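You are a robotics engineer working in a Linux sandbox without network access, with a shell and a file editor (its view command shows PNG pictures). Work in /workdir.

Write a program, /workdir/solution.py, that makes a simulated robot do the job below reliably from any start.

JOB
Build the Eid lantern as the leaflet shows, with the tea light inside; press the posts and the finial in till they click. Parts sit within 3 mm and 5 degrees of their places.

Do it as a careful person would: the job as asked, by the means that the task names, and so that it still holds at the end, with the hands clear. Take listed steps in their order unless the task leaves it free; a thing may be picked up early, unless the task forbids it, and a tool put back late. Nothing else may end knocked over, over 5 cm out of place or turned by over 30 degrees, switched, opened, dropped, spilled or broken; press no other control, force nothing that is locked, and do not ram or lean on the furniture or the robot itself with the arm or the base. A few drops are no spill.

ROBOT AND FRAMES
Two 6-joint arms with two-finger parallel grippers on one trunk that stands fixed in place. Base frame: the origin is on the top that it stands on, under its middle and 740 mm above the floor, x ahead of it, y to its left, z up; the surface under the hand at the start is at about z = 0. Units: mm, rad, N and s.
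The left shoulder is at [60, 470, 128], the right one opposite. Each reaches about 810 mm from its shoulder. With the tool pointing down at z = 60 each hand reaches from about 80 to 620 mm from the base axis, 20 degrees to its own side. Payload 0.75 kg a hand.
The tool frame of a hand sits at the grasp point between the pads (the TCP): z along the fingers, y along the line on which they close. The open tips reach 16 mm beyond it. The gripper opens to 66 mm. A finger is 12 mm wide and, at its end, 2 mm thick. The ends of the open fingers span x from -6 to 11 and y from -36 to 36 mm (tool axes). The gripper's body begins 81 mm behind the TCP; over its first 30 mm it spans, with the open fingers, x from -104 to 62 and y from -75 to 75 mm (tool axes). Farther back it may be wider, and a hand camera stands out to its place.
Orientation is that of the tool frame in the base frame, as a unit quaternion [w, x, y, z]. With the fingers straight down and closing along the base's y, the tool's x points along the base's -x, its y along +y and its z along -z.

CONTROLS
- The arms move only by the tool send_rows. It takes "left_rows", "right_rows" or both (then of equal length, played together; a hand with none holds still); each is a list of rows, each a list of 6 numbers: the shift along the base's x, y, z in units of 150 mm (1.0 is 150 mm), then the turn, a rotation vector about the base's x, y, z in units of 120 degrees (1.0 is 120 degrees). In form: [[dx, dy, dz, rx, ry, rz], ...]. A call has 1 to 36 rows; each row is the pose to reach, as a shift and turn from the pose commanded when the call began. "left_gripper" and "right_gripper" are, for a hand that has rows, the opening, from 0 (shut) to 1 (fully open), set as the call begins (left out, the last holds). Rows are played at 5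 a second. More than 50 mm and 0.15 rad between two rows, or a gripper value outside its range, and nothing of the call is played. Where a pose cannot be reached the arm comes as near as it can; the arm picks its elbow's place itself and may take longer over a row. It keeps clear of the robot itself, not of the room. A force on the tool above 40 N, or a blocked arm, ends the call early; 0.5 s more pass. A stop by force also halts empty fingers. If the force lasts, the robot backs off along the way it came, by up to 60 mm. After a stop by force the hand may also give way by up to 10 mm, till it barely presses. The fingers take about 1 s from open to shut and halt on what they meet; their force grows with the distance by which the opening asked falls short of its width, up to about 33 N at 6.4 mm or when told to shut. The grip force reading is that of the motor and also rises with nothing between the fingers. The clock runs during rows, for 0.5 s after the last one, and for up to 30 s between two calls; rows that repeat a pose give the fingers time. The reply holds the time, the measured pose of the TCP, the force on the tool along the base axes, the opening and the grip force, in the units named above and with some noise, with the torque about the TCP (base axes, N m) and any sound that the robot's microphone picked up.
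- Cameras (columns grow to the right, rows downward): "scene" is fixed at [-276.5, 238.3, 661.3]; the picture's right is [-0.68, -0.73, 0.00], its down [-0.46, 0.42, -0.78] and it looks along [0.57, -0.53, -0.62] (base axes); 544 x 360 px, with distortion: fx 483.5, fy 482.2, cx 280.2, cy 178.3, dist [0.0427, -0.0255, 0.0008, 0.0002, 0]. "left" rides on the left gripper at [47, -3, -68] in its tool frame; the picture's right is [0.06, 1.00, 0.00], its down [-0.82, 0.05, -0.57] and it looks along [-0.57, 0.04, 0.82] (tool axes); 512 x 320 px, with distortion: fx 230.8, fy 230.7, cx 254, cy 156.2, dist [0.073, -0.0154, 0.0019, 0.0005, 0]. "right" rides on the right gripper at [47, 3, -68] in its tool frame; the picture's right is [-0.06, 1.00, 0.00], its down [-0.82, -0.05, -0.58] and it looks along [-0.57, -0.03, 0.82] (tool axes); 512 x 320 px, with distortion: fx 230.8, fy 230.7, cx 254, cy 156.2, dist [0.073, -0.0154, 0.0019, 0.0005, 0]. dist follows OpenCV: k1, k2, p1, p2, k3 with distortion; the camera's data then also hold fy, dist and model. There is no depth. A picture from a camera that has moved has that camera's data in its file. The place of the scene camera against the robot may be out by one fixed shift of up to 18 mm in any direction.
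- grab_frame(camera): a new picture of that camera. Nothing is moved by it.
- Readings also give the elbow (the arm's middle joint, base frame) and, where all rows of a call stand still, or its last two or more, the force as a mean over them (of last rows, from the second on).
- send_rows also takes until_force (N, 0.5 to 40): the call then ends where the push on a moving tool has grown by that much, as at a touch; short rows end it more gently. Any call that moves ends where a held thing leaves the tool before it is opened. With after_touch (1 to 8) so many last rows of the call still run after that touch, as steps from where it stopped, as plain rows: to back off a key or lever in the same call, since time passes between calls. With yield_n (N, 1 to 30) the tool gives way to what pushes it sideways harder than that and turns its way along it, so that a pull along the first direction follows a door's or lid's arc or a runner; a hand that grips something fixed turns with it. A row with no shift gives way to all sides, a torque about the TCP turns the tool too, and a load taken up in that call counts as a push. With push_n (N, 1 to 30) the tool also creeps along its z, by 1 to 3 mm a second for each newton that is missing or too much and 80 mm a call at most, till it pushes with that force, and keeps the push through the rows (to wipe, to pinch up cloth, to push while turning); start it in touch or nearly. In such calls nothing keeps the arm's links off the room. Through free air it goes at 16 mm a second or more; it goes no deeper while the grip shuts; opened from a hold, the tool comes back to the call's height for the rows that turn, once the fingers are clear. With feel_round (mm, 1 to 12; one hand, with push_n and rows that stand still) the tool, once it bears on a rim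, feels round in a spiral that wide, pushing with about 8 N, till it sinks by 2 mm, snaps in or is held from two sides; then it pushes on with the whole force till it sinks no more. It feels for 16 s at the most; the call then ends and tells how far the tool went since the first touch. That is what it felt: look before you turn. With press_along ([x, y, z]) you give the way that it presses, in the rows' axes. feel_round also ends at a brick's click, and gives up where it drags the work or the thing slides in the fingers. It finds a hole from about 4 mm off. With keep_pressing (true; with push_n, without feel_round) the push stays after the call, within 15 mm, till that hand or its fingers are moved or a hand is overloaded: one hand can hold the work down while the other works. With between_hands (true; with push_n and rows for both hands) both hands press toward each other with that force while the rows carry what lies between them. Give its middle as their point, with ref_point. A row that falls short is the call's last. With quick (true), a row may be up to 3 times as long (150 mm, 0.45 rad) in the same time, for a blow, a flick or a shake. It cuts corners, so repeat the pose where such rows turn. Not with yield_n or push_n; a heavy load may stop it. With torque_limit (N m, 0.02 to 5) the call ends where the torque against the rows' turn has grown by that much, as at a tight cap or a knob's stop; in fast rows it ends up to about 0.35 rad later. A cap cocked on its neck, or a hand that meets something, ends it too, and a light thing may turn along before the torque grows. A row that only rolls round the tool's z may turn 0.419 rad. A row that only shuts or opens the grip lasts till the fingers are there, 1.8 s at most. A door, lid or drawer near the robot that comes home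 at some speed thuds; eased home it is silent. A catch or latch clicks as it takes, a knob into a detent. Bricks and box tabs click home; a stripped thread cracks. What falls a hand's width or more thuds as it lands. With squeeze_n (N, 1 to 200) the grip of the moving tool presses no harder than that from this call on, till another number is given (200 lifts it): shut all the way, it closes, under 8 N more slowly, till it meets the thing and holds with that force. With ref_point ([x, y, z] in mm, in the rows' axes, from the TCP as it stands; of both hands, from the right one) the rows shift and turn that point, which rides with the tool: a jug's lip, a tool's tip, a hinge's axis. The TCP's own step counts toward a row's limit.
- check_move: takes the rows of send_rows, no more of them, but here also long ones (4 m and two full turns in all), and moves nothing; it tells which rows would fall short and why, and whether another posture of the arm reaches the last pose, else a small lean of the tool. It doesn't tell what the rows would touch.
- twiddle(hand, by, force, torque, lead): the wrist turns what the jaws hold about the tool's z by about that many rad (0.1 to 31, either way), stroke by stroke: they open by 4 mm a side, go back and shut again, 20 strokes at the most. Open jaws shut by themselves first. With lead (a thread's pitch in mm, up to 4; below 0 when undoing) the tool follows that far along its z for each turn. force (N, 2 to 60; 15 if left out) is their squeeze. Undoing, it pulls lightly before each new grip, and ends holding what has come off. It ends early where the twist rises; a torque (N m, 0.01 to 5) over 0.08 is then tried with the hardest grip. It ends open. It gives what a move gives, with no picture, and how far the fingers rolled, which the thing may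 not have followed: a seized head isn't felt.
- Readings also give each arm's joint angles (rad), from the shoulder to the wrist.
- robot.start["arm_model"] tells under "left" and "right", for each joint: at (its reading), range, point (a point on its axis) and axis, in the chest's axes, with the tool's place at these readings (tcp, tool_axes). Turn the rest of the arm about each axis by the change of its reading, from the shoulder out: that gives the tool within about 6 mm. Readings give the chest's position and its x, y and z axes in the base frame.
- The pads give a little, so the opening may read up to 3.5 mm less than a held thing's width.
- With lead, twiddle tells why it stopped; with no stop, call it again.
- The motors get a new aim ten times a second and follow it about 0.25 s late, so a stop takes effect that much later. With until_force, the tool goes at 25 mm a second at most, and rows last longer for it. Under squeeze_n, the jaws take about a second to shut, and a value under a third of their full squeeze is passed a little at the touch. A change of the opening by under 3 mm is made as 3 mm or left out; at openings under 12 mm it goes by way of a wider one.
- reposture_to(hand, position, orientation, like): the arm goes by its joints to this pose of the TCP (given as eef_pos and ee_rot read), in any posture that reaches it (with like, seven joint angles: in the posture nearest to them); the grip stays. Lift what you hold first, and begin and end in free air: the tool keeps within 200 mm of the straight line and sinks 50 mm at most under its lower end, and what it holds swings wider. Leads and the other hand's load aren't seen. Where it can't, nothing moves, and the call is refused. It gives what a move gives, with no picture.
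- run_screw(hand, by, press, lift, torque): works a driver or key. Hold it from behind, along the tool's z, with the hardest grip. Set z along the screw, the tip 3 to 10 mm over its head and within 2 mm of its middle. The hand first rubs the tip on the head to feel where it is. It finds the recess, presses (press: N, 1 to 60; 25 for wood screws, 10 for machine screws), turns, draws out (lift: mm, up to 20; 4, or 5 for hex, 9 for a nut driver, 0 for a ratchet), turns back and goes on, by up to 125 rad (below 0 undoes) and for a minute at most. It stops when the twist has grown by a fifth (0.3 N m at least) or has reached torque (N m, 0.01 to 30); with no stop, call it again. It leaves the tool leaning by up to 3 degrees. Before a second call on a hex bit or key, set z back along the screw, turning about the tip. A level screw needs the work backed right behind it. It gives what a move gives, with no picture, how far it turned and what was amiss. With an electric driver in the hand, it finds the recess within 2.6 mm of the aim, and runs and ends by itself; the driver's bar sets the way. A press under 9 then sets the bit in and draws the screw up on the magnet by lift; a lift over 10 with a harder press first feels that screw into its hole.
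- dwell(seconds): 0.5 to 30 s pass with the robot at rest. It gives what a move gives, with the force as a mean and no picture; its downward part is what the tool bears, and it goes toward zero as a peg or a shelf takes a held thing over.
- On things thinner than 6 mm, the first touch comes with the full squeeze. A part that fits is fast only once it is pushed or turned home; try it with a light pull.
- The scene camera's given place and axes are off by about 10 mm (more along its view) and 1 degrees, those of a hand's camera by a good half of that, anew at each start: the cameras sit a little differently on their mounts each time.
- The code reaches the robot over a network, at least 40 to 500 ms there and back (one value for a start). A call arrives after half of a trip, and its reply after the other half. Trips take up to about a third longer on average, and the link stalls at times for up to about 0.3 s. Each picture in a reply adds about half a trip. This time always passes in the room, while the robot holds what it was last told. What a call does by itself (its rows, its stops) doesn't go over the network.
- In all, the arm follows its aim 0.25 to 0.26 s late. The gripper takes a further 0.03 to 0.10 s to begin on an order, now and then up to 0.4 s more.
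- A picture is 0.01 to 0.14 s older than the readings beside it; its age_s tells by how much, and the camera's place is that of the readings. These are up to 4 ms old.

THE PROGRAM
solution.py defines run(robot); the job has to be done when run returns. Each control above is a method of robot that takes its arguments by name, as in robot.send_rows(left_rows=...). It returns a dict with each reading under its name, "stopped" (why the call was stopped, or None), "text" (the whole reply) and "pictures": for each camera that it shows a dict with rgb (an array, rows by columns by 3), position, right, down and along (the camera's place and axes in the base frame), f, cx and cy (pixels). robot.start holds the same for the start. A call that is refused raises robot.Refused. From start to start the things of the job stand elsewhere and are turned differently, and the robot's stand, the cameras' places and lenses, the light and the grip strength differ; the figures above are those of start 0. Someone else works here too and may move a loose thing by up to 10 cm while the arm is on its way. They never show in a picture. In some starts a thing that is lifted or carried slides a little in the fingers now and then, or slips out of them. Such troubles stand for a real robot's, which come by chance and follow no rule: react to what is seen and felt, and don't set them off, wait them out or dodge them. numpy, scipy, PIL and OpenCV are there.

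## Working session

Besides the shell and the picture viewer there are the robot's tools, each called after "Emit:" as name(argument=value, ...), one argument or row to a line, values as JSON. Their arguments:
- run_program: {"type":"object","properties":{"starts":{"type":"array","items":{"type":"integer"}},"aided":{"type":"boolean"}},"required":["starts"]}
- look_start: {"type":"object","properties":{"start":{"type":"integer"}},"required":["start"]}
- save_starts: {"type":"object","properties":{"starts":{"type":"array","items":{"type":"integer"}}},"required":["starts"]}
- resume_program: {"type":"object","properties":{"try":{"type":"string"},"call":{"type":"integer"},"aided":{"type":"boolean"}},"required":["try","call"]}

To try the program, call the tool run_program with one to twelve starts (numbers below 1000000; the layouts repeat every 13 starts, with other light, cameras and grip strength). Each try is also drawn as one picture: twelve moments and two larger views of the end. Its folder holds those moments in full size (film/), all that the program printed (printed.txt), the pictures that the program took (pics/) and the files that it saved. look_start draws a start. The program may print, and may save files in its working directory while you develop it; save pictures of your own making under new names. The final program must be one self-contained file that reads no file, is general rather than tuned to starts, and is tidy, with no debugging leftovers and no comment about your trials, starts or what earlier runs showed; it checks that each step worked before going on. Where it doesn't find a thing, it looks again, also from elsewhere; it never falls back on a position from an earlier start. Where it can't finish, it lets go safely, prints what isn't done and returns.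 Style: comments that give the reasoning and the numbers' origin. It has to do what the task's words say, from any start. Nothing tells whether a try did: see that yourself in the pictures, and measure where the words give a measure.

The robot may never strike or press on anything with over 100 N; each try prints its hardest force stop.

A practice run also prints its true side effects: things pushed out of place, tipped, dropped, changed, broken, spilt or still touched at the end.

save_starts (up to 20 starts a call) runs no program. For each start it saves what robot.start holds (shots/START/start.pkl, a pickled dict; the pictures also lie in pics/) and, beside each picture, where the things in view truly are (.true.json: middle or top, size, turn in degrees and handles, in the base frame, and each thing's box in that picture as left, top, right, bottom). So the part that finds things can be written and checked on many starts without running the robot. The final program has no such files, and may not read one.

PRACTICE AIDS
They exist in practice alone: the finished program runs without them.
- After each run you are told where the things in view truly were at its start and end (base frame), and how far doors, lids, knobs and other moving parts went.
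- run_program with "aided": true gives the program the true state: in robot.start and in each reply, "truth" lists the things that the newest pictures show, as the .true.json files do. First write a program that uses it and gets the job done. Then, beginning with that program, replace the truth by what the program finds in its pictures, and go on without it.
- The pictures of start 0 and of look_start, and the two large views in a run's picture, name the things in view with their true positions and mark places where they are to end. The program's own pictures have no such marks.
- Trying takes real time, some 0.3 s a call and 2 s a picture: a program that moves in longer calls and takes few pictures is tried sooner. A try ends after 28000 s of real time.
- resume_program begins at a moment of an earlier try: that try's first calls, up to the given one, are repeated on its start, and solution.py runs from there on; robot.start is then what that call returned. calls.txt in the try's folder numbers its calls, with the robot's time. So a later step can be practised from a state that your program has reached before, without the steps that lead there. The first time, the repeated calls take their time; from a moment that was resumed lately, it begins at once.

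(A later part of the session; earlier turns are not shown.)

```bash
cd /workdir; ls; wc -l src/*.py; for s in 8 11 17; do echo "=== $s"; grep -h "!!\|MISSING\|heard\|seated\|checkpoint" runs/029_start$s/log.txt | cut -c1-200; done
```

```text
__pycache__
build.sh
dev.py
devhooks.py
ed.py
geofit.py
kin.py
layouts.py
m_base.py
m_common.py
m_finger.py
m_joint.py
m_joint2.py
m_joint3.py
m_joint4.py
m_kin.py
m_lag.py
m_rack.py
m_roof.py
pics
plot.py
relook.py
runs
sheet.py
shots
slides.py
solution.py
src
start0
t1.py
t2.py
t3.py
t4.py
t5.py
t6.py
t7.py
t8.py
tmp
x_all.py
x_fin.py
x_joint.py
x_pan.py
x_pop.py
x_posts.py
x_press.py
x_roof.py
x_roof2.py
x_survey.py
x_t.py
x_tea.py
   74 src/a_head.py
  359 src/b_vision.py
  143 src/c_shapes.py
  297 src/d_arm.py
  154 src/e_world.py
  250 src/f_eyes.py
  387 src/g_job.py
 1664 total
=== 8
== checkpoint survey call 12 t 18.9
== checkpoint 00 call 28 t 65.6
== checkpoint 01 call 45 t 96.9
 67  130.3 push     held [42.05 42.44 17.8 ] [-0.2   0.05 -0.69] F [ 0.5  1.4 17.6] o15.2  heard: snap
== checkpoint 02 call 70 t 137.2
 92  173.1 push     held [ 40.87 -40.99  17.7 ] [-0.79 -0.68  0.31] F [-0.2  0.1 18.2] o15.3  heard: snap
== checkpoint 03 call 95 t 180.2
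117  217.1 push     held [-42.44  42.51  18.15] [-0.18  0.45 -0.78] F [ 1.5  3.3 15.5] o15.2  heard: snap
== checkpoint 04 call 120 t 224.0
141  259.2 push     held [-41.69 -42.09  17.99] [-0.24  0.48  0.13] F [ 1.4  1.9 13.8] o15.2  heard: snap
== checkpoint 05 call 144 t 266.0
155   !! SLIDE tea light [-0.18 -0.07 -0.06  0.14 -3.07 -2.5 ]
212   look post 0.95/37 tea li 0.88/216 s0.5 MISSING ['base'] grip [ 0.01 -0.   -0.06 -0.01 -0.12 -0.07] -> held [ 0.35 -0.06 31.41] [0.13 0.07 0.2 ]
212   !! SEARCH base
235   look post 0.88/42 tea li 0.91/212 s1.1 MISSING ['base'] grip [ 0.02  0.01 -0.03 -0.01 -0.05 -0.  ] -> held [ 0.63  0.54 29.91] [ 0.18 -0.03 -0.2 ]
235   !! SEARCH base
    J.do(step,part); checkpoint(J,'%02d'%n)
=== 11
== checkpoint survey call 12 t 15.2
== checkpoint 00 call 29 t 58.1
== checkpoint 01 call 29 t 58.1
 51   87.8 push     held [41.8  42.85 18.25] [-0.48  0.4  -0.88] F [ 1.7  2.1 18.5] o15.1  heard: snap
== checkpoint 02 call 54 t 94.3
 78  129.2 push     held [ 42.18 -41.75  17.87] [-0.55  0.34 -0.2 ] F [ 2.8  1.2 15. ] o15.1  heard: snap
== checkpoint 03 call 81 t 135.6
103  168.5 push     held [-42.11  42.62  17.8 ] [-0.04 -0.31 -0.58] F [ 2.1  1.2 16.2] o15.1  heard: snap
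== checkpoint 04 call 106 t 175.1
127  209.5 push     held [-42.64 -41.51  17.7 ] [0.2  0.11 0.07] F [ 1.8  0.2 13.7] o15.1  heard: snap
== checkpoint 05 call 130 t 216.3
  seated tea light [ 0.16 -0.83 -0.   -0.18  0.42 -0.  ]
== checkpoint 06 call 160 t 255.8
  seated purple panel [ 0.    0.05  0.24  0.05  0.04 -0.08]
== checkpoint 07 call 191 t 302.0
  seated purple panel [-0.    0.06  0.53  0.06 -0.03  0.04]
== checkpoint 08 call 226 t 351.2
249   !! SLIDE green panel [-4.05 -0.51  2.32  0.02 -1.7   0.03]
275   !! SLIDE green panel [-3.97 -0.66  3.71  0.1  -1.48 -0.13]
289   !! SLIDE green panel [-2.18  0.06  3.71 -0.35 -0.61  0.04]
303   !! SLIDE green panel [-0.01  0.23  3.61 -0.36  0.46  0.03]
    J.do(step,part); checkpoint(J,'%02d'%n)
=== 17
== checkpoint survey call 12 t 17.8
== checkpoint 00 call 12 t 17.8
 17   !! SEARCH finial
== checkpoint 01 call 41 t 86.3
 63  122.7 push     held [40.63 42.89 17.82] [-0.57 -0.32  1.31] F [ 1.1  3.6 16.4] o15.2  heard: snap
== checkpoint 02 call 66 t 129.7
 87  162.6 push     held [ 39.92 -40.72   8.49] [-0.67 -0.75  0.29] F [ 0.1  0.5 21.2] o15.2  heard: snap
== checkpoint 03 call 90 t 169.6
112  206.5 push     held [-43.64  42.63  17.74] [ 0.11 -0.22  0.55] F [ 2.2  3.4 18. ] o15.2  heard: snap
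== checkpoint 04 call 115 t 213.3
136  250.9 push     held [-42.27 -41.71  17.55] [0.68 0.07 0.93] F [ 2.8  2.3 18. ] o15.3  heard: snap
== checkpoint 05 call 139 t 258.0
!! MOVED battery tea light [ 349. -537.   18.] -> [ 271. -586.   18.] yaw -108.0 tilt 0
141   look tea li 0.00/130 s0.4 MISSING ['tea light', 'tea light']  -> tool [ 346.1 -541.9   76. ]
141   !! SEARCH tea light
  seated tea light [-0.16  0.86 -0.57  0.13  0.08  0.  ]
== checkpoint 06 call 167 t 309.5
178   !! SLIDE purple panel [ 0.18  0.68 -0.87 -0.08 -0.4  -0.89]
195   !! SLIDE purple panel [ 0.32 -1.45 -3.08  0.05 -1.56  2.79]
  seated purple panel [-0.   -0.17 -0.25 -0.08  0.01 -0.02]
== checkpoint 07 call 218 t 389.8
227   !! SLIDE purple panel [-0.9  -1.78  7.97  0.24 -0.97  2.2 ]
!! MOVED lantern base [ 281. -193.   18.] -> [ 303. -192.   11.] yaw 176.0 tilt 0
!! MOVED battery tea light [ 282. -193.   43.] -> [ 303. -192.   36.] yaw 6.0 tilt 0
!! MOVED battery tea light [ 304. -195.   36.] -> [ 299. -196.   43.] yaw 5.0 tilt 7
!! MOVED lantern base [ 301. -196.   18.] -> [ 288. -211.   20.] yaw 173.0 tilt 9
!! MOVED battery tea light [ 299. -196.   43.] -> [ 284. -212.   44.] yaw 3.0 tilt 9
253   look post 0.00/8 purple 0.74/90 s4.6 MISSING ['base', 'purple panel']  -> tool [ 259.  -240.8  144.9]
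255   look base 0.00/7 post 0.00/8 s0.0 MISSING ['base', 'purple panel']  -> tool [ 267.5 -102.4  147.3]
257   look  s0.0 MISSING ['base', 'purple panel']  -> tool [ 262.7 -214.9  146.2]
259   look  s0.0 MISSING ['base', 'purple panel']  -> tool [ 267.7 -126.   148.8]
259   !! SEARCH purple panel
    ok=old(s,part,seat,*a,**k); log('  seated' if ok else '  !! NOT seated',part.name,six(inv(seat.pose)@part.pose)*[1,1,1,57.3,57.3,57.3]); return ok
    J.do(step,part); checkpoint(J,'%02d'%n)
    log('%3d   !! SEARCH'%s.robot.n,thing.name); r=old(s,thing,*a,**k); log('   found',thing.name,six(s.world.where(thing))*[1,1,1,57.3,57.3,57.3]); return r
```

```bash
cd /workdir; cat src/a_head.py src/b_vision.py
```

```text
import cv2
import numpy as np
from scipy.spatial import ConvexHull
from scipy.spatial.transform import Rotation


# ---------------------------------------------------------------- rigid motions (4 x 4, mm and rad)

X, Y, Z = np.eye(3)
DEG = np.pi / 180


def pose(R=None, p=(0, 0, 0)):
    T = np.eye(4)
    if R is not None:
        T[:3, :3] = R
    T[:3, 3] = p
    return T


def shift(x=0.0, y=0.0, z=0.0):
    return pose(p=(x, y, z))


def turn(rotvec):
    return pose(cv2.Rodrigues(np.array(rotvec, float))[0])


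def flat(x, y, yaw, z=0.0):
    """An upright pose."""
    return shift(x, y, z) @ turn(Z * yaw)


def nudge(v):
    """The pose for six numbers: a shift and a rotation vector."""
    return pose(turn(v[3:6])[:3, :3], v[:3])


def six(T):
    return np.r_[T[:3, 3], Rotation.from_matrix(T[:3, :3]).as_rotvec()]


def inv(T):
    return pose(T[:3, :3].T, -T[:3, :3].T @ T[:3, 3])


def apply(T, points):
    return np.asarray(points, float) @ T[:3, :3].T + T[:3, 3]


def unit(v):
    return v / np.maximum(np.linalg.norm(v, axis=-1, keepdims=True), 1e-12)


def wrap(angle, period=2 * np.pi):
    return (angle + period / 2) % period - period / 2


def yaw_of(T):
    return np.arctan2(T[1, 0] - T[0, 1], T[0, 0] + T[1, 1])


def tilt_of(T):
    return np.arccos(np.clip(T[2, 2], -1, 1))


def gap(A, B):
    """The shift and the rotation vector, in the outer frame's axes, that take pose A to pose B."""
    return np.r_[B[:3, 3] - A[:3, 3], Rotation.from_matrix(B[:3, :3] @ A[:3, :3].T).as_rotvec()]


def moved(T, v):
    """The reverse of gap()."""
    return pose(turn(v[3:])[:3, :3] @ T[:3, :3], T[:3, 3] + v[:3])


# ---------------------------------------------------------------- pictures and colours

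# Colours as (log R/G, log B/G) in a picture balanced on the table top, with how far they stray
# between light and shade. Hue survives shading far better than brightness does.
TABLE_HUE = np.array([0.10, -0.215])
COLOURS = {
    "gold": ((0.25, -0.85), (0.13, 0.27)),
    "green": ((-0.52, -0.20), (0.20, 0.16)),
    "purple": ((0.42, 0.70), (0.20, 0.28)),
    "felt": ((-0.07, 0.13), (0.07, 0.11)),
    "wood": ((0.25, -0.33), (0.10, 0.15)),
    "white": ((0.01, -0.04), (0.045, 0.075)),
    "card": ((0.06, -0.13), (0.10, 0.14)),
    "black": ((0.01, -0.02), (0.15, 0.2)),
    "any": ((0.0, 0.0), (1e3, 1e3)),
}
COLOUR_NAMES = list(COLOURS)
ANY, BLACK, CARD = (COLOUR_NAMES.index(n) for n in ("any", "black", "card"))
HUE_MEAN = np.array([COLOURS[n][0] for n in COLOUR_NAMES])
HUE_SPREAD = np.array([COLOURS[n][1] for n in COLOUR_NAMES])


def hue(rgb):
    """Log colour ratios; the offset of 4 grey levels keeps the grain of dark pixels from ruling."""
    logs = np.log(rgb + 4.0)
    return np.stack([logs[..., 0] - logs[..., 1], logs[..., 2] - logs[..., 1]], -1)


def likeness(rgb, colour):
    """0 to 1: how well pixels fit a colour (an index, or an array of them that broadcasts)."""
    like = np.exp(-0.5 * (((hue(rgb) - HUE_MEAN[colour]) / HUE_SPREAD[colour]) ** 2).sum(-1))
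    dark, light = np.clip((95 - rgb.max(-1)) / 35, 0, 1), np.clip((rgb.max(-1) - 40) / 30, 0, 1)
    return like * np.where(colour == BLACK, dark, np.where(colour == CARD, light, 1))


def table_gains(pictures):
    """Channel gains that give the table top, the commonest bright warm hue, its standard colour."""
    pixels = np.vstack([cv2.blur(rgb, (5, 5))[:110:3, ::3].reshape(-1, 3) for rgb in pictures]).astype(float)
    hues = hue(pixels)
    near = (pixels[:, 1] > 80) & (np.abs(hues - TABLE_HUE) < (0.17, 0.15)).all(1)
    if near.sum() < 200:
        return np.ones(3)
    centre = np.median(hues[near], 0)
    for _ in range(6):
        inner = near & (np.abs(hues - centre) < 0.06).all(1)
        if inner.sum() > 50:
            centre = hues[inner].mean(0)
    red, blue = np.exp(TABLE_HUE - centre)
    return np.array([red, 1, blue]) * np.clip(150 / np.median(pixels[near, 1]), 0.7, 1.4)


class Picture:
    """One picture with its lens. `read` is the camera's pose as the robot gives it."""

    def __init__(self, data, gains=1.0):
        self.rgb = (data["rgb"] * gains).astype(np.float32)
        self.size = np.array(self.rgb.shape[1::-1])
        self.focal = np.array([data["f"], data.get("fy", data["f"])])
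        self.centre = np.array([data["cx"], data["cy"]])
        self.dist = np.array(data.get("dist", np.zeros(5)), float)
        axes = np.array([data["right"], data["down"], data["along"]]).T
        self.read = pose(Rotation.from_matrix(axes).as_matrix(), data["position"])
        self._maps = {}

    def project(self, points):
        """Camera-frame points to pixels. Far outside the view the lens polynomial is held still."""
        xy = points[..., :2] / np.maximum(points[..., 2:], 1.0)
        x, y = xy[..., 0], xy[..., 1]
        r2 = np.minimum(x * x + y * y, 2.5)
        k1, k2, p1, p2, k3 = self.dist
        radial = 1 + r2 * (k1 + r2 * (k2 + r2 * k3))
        xs, ys = np.clip(x, -2, 2), np.clip(y, -2, 2)
        bent = np.stack([x * radial + 2 * p1 * xs * ys + p2 * (r2 + 2 * xs * xs),
                         y * radial + p1 * (r2 + 2 * ys * ys) + 2 * p2 * xs * ys], -1)
        return bent * self.focal + self.centre

    def rays(self, pixels):
        """Pixels to camera-frame directions with z = 1."""
        K = np.array([[self.focal[0], 0, self.centre[0]], [0, self.focal[1], self.centre[1]], [0, 0, 1]])
        xy = cv2.undistortPoints(np.array(pixels, float).reshape(-1, 1, 2), K, self.dist)[:, 0]
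        return np.c_[xy, np.ones(len(xy))]

    def inside(self, pixels, margin=0):
        return ((pixels >= margin) & (pixels <= self.size - 1 - margin)).all(-1)

    def sample(self, pixels, image=None):
        image = self.rgb if image is None else image
        grid = pixels.reshape(pixels.shape[0], -1, 2).astype(np.float32)
        out = cv2.remap(image, grid, None, cv2.INTER_LINEAR, borderMode=cv2.BORDER_REPLICATE)
        return out.reshape(pixels.shape[:-1] + image.shape[2:])

    def map(self, colour):
        """The likeness of every pixel to a named colour."""
        if colour not in self._maps:
            smooth = cv2.GaussianBlur(self.rgb, (0, 0), 0.8)
            # Grey has the hue of white, but is darker than the table (150) even where white is shaded.
            bright = np.clip((smooth[..., 1] - 80) / 50, 0, 1) if colour == "white" else 1
            self._maps[colour] = (bright * likeness(smooth, COLOUR_NAMES.index(colour))).astype(np.float32)
        return self._maps[colour]


# ---------------------------------------------------------------- shapes: edges to look for, solids that hide

class Shape:
    """A rigid thing. Each edge has two sides, each a face's (normal, way across the face, colour).

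    `rest` is how it lies on a level top, and it looks the same when turned there by `repeats`.
    It counts as seen where `least_share` of its edges are."""

    def __init__(self, least_share=0.5):
        self.least_share = least_share
        self.edges, self.solids, self.corners, self.patches = [], [], np.zeros((0, 3)), []
        self.rest, self.repeats = np.eye(4), 2 * np.pi
        self._table = self._cloud = None

    def solid(self, points):
        """A convex block that hides what lies behind it."""
        points = np.array(points, float)
        self.solids.append((np.unique(ConvexHull(points).equations.round(4), axis=0), points))
        self.corners = np.vstack([self.corners, points])
        return self

    def mesh(self, faces, creases=False):
        """Edges from (corners, colour) faces, anticlockwise from outside. An edge between two faces of one
        colour counts only as an outline, unless it is sharp and `creases` says that shading shows it."""
        sides = {}
        for corners, colour in faces:
            corners = np.array(corners, float)
            normal = unit(np.cross(corners - corners[0], np.roll(corners, -1, 0) - corners[0]).sum(0))
            for a, b in zip(corners, np.roll(corners, -1, 0)):
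                key = tuple(sorted([tuple(a.round(3)), tuple(b.round(3))]))
                way = unit(np.cross(normal, b - a))
                sides.setdefault(key, []).append((normal, way * ((corners - a) @ way).max(), colour))
        for (a, b), both in sides.items():
            if len(both) == 2 and a != b:
                shaded = creases and both[0][0] @ both[1][0] < 0.85
                self.edges.append((a, b, both[0], both[1], shaded or both[0][2] != both[1][2]))
        return self

    def stack(self, rings, colours, hides=True, creases=False):
        """A body through rings of corners, from the bottom up. `colours` names the bottom, each band
        and the top; a bottom or top named None is left open, so that its rim is not looked for."""
        rings = [np.array(r, float) for r in rings]
        faces = [(rings[0][::-1], colours[0]), (rings[-1], colours[-1])]
        for low, high, colour in zip(rings, rings[1:], colours[1:]):
            n = len(low)
            faces += [([low[i], low[(i + 1) % n], high[(i + 1) % n], high[i]], colour) for i in range(n)]
            if hides and abs(high - low)[:, 2].max() > 0:
                self.solid(np.vstack([low, high]))
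        return self.mesh([f for f in faces if f[1]], creases)

    def line(self, a, b, normal, way, colour, other="any"):
        """A border on a flat face: `colour` lies on the side that `way` points to."""
        normal, way = np.array(normal, float), 10 * unit(np.array(way, float))
        self.edges.append((a, b, (normal, way, colour), (normal, -way, other), True))
        return self

    def patch(self, colour, points, weight=1.0):
        """Level points that show this colour from above as it rests; with a weight below 0, that do not."""
        self.patches.append((colour, np.array(points, float), weight))
        return self

    def lying(self, repeats, rest=None):
        self.repeats, self.rest = repeats, self.rest if rest is None else rest
        return self

    def table(self):
        if self._table is None:
            t = {"a": [e[0] for e in self.edges], "b": [e[1] for e in self.edges],
                 "normal": [(e[2][0], e[3][0]) for e in self.edges],
                 "way": [(e[2][1], e[3][1]) for e in self.edges],
                 "colour": [[COLOUR_NAMES.index(side[2]) for side in e[2:4]] for e in self.edges],
                 "crease": [e[4] for e in self.edges]}
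            self._table = {k: np.array(v) for k, v in t.items()}
        return self._table

    def cloud(self):
        """Points some 7 mm apart on all edges and level tops, which stand for the shape as an obstacle."""
        if self._cloud is None:
            points = [border(e[:2], 7) for e in self.edges]
            for planes, corners in self.solids:
                (x0, y0, _), (x1, y1, z) = corners.min(0), corners.max(0)
                top = np.array([(x, y, z) for x in np.arange(x0, x1, 7) for y in np.arange(y0, y1, 7)])
                points.append(top[(top @ planes[:, :3].T + planes[:, 3]).max(1) < 0.1])
            points = np.vstack(points)
            self._cloud = points[np.unique(np.round(points / 4), axis=0, return_index=True)[1]]
        return self._cloud

    def distance(self, points):
        """How near points (own frame) come to the solids; too little near corners, never too much."""
        return min((points @ planes[:, :3].T + planes[:, 3]).max(1).min(initial=99) for planes, _ in self.solids)

    def hides(self, eye, points, margin):
        """Which points (own frame) lie behind this shape, grown by `margin` mm, as seen from `eye`."""
        hidden = np.zeros(len(points), bool)
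        ray = points - eye
        for planes, _ in self.solids:
            height = planes[:, :3] @ eye + planes[:, 3] - margin
            rate = ray @ planes[:, :3].T
            t = -height / np.where(np.abs(rate) < 1e-9, 1e-9, rate)
            enter = np.where(rate < 0, t, 0).max(1)
            hidden |= enter < np.where(rate >= 0, t, 1).min(1).clip(max=1)
        return hidden


def square(half, z, half_y=None, at=(0, 0)):
    half_y = half if half_y is None else half_y
    return [(at[0] + sx * half, at[1] + sy * half_y, z) for sx, sy in ((-1, -1), (1, -1), (1, 1), (-1, 1))]


def circle(radius, z, n=24):
    angles = np.arange(n) * 2 * np.pi / n
    radius *= 1 + (1 - np.cos(np.pi / n)) / 2  # corners outside by as much as the flats are inside
    return np.c_[radius * np.cos(angles), radius * np.sin(angles), np.full(n, float(z))]


def border(corners, step=9.0):
    """Points along the sides of a polygon."""
    corners = np.array(corners, float)
    return np.vstack([np.linspace(a, b, int(np.linalg.norm(b - a) / step) + 1, endpoint=False)
                      for a, b in zip(corners, np.roll(corners, -1, 0))])


class Marks:
    """Points on the edges of one shape that show in one picture, some 3 px apart."""

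    def __init__(self, picture, shape, T, others, step=3.0):
        t = shape.table()
        eye = inv(T)[:3, 3]
        sight = unit(eye - (t["a"] + t["b"]) / 2)
        facing = np.einsum("ejk,ek->ej", t["normal"], sight)
        shows = facing > 0
        both = shows.all(1)
        edge = np.flatnonzero(shows.any(1) & (~both | t["crease"]))
        ends = picture.project(apply(T, np.stack([t["a"][edge], t["b"][edge]])))
        count = np.clip(np.linalg.norm(ends[1] - ends[0], axis=1) / step + 0.5, 1, 70).astype(int)
        along = np.concatenate([(np.arange(n) + 0.5) / n for n in count] or [[]])[:, None]
        edge = np.repeat(edge, count)
        side = np.where(both, 0, shows[:, 1])[edge]
        points = t["a"][edge] * (1 - along) + t["b"][edge] * along
        seen = apply(T, points)
        pixel = picture.project(seen)
        tangent = unit(picture.project(apply(T, points + 0.1 * unit(t["b"] - t["a"])[edge])) - pixel)
        normal = tangent[:, ::-1] * (1, -1)
        widths = [((picture.project(apply(T, points + 0.01 * t["way"][edge, k])) - pixel) * normal).sum(1) * 100
                  for k in (side, 1 - side)]
        normal *= np.where(widths[0] > 0, -1, 1)[:, None]
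        keep = (seen[:, 2] > 15) & picture.inside(pixel, 3) & ~shape.hides(eye, points, -0.25)
        # An edge is left out within 3 px of a nearer thing, whose own outline would be taken for it.
        for other, U in others:
            if keep.any():
                to_other = inv(U)
                depth = max(np.linalg.norm(apply(U, other.corners), axis=1).min(), 40)
                nearer = seen[keep] - 4 * unit(seen[keep])
                keep[keep] = ~other.hides(to_other[:3, 3], apply(to_other, nearer), 3 * depth / picture.focal[0])
        inner, outer = t["colour"][edge, side], np.where(both[edge], t["colour"][edge, 1], ANY)
        # A side's colour is taken 2 px from the edge, but in the middle of a card's narrow rim (in half
        # pixels). The face of a card that is seen edge-on has no colour of its own to go by.
        depth = [np.where(c == CARD, np.abs(w).round().clip(2, 4), 4) for c, w in zip((inner, outer), widths)]
        if (t["colour"] == CARD).any():
            inner, outer = (np.where((c != CARD) & (np.abs(w) < 2.5), ANY, c) for c, w in zip((inner, outer), widths))
            keep &= (inner != ANY) | (outer != ANY)
        self.picture, self.points, self.pixel = picture, points[keep], pixel[keep]
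        self.normal, self.inner, self.outer = normal[keep], inner[keep], outer[keep]
        self.depth = [d[keep, None].astype(int) for d in depth]

    def search(self, reach):
        """Along each mark's normal, rate every half pixel as a step from its inner to its outer colour."""
        self.steps = np.arange(-reach - 2, reach + 2.01, 0.5)
        if not len(self.points):
            self.rating = self.peak = np.zeros((0, len(self.steps) - 8))
            self.steps = self.steps[4:-4]
            return self
        line = self.pixel[:, None] + self.steps[None, :, None] * self.normal[:, None]
        aside = (self.normal[:, ::-1] * (1, -1))[:, None]
        profile = sum(self.picture.sample(line + k * aside) for k in (-1, 0, 1)) / 3
        slope = np.linalg.norm(profile[:, 3:] + profile[:, 2:-1] - profile[:, 1:-2] - profile[:, :-3], axis=2)
        slope = (slope[:, 1:] + slope[:, :-1]) / 4
        before, here, after = slope[:, 1:-3], slope[:, 2:-2], slope[:, 3:-1]
        rows, at = np.arange(len(profile))[:, None], np.arange(4, profile.shape[1] - 4)
        near, far = profile[rows, at - self.depth[0]], profile[rows, at + self.depth[1]]
        inner, outer = self.inner[:, None], self.outer[:, None]
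        fits = np.sqrt(likeness(near, inner) * likeness(far, outer))
        ends = np.where(inner == ANY, likeness(near, outer), likeness(far, inner))
        ends = np.where(inner == outer, 1, 1 - np.where(inner == CARD, 0.6, 0.8) * ends)
        self.steps = self.steps[4:-4]
        # 8 grey levels per pixel is well above the grain and below the faintest real edge.
        self.rating = here ** 2 / (here ** 2 + 8.0 ** 2) * fits * ends * self.picture.inside(line[:, 4:-4], 2)
        self.rating *= (here >= before) & (here > after)
        self.peak = self.steps + 0.25 * (after - before) / np.maximum(2 * here - before - after, 1e-6)
        return self

    def offsets(self, T):
        return ((self.picture.project(apply(T, self.points)) - self.pixel) * self.normal).sum(1)

    def choose(self, T, width):
        """For each mark the best rated step near where pose T puts it: how far off it is, and its weight."""
        if not len(self.points):
            return np.zeros(0), np.zeros(0)
        miss = self.peak - self.offsets(T)[:, None]
        weight = self.rating / (1 + (miss / width) ** 2) ** 2
        best = np.arange(len(miss)), weight.argmax(1)
        return miss[best], weight[best]


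class Fit:
    """Moves parameters till the edges of shapes lie on the edges in pictures.

    `scene(x)` lists (picture, shape, pose in the camera's frame, whether to fit it); things in one
    picture hide each other. `cov` says how far the parameters may lie from 0. Each item's edges are
    sought as far off as that allows, `reach` px at the most, and then ever nearer. After the fit,
    `found[i]` is the share of item i's marks with a matching edge and `count[i]` their number.
    """

    PIXEL_SIGMA = 0.6  # generous, since the errors of neighbouring marks are not independent

    def __init__(self, scene, cov, start=None, reach=20.0):
        self.x = np.zeros(len(cov)) if start is None else np.array(start, float)
        self.items, stiff = scene(self.x), np.linalg.inv(cov)
        deltas = np.minimum(np.diag(cov) ** 0.5 * 0.01, 1e-3)
        for last_round in range(9, -1, -1):
            self.marks = {i: Marks(pic, shape, T, [(o[1], o[2]) for j, o in enumerate(self.items)
                                                   if j != i and o[0] is pic and o[1].solids])
                          for i, (pic, shape, T, wanted) in enumerate(self.items) if wanted}
            slopes = self._slopes(scene, deltas)
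            doubts = {i: np.sqrt(((s @ cov) * s).sum(1).max(initial=0)) for i, s in slopes.items()}
            reaches = {i: np.ceil(np.clip(3 * doubt, 2, reach)) for i, doubt in doubts.items()}
            for i, m in self.marks.items():
                m.search(reaches[i])
            slopes = np.vstack(list(slopes.values()))
            sigma = np.concatenate([np.full(len(m.points), max(self.PIXEL_SIGMA, 0.15 * reaches[i]))
                                    for i, m in self.marks.items()])
            for narrowing in (0.8, 0.6, 0.45, 0.35):
                chosen = [m.choose(self.items[i][2], max(narrowing * reaches[i], 0.8)) for i, m in self.marks.items()]
                miss, weight = (np.concatenate(c) for c in zip(*chosen))
                weighted = slopes.T * weight / sigma ** 2
                self.cov = np.linalg.inv(weighted @ slopes + stiff)
                self.x = self.x + self.cov @ (weighted @ miss - stiff @ self.x)
                self.items = scene(self.x)
            if max(reaches.values()) <= 2 or not last_round:
                break
            reach = max(np.floor(0.55 * max(reaches.values())), 2)
        self.surprise = np.sqrt(self.x @ stiff @ self.x)
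        self.count = {i: len(m.points) for i, m in self.marks.items()}
        self.found = {i: (m.choose(self.items[i][2], 1.5)[1] > 0.15).sum() / max(self.count[i], 1)
                      for i, m in self.marks.items()}

    def _slopes(self, scene, deltas):
        """For each item, how far its marks move across their edges for a unit of each parameter."""
        now = {i: m.offsets(self.items[i][2]) for i, m in self.marks.items()}
        slopes = {i: np.zeros((len(offsets), len(deltas))) for i, offsets in now.items()}
        for k, delta in enumerate(np.diag(deltas)):
            items = scene(self.x + delta)
            for i, m in self.marks.items():
                if np.abs(items[i][2] - self.items[i][2]).max() > 1e-11:
                    slopes[i][:, k] = (m.offsets(items[i][2]) - now[i]) / deltas[k]
        return slopes
```

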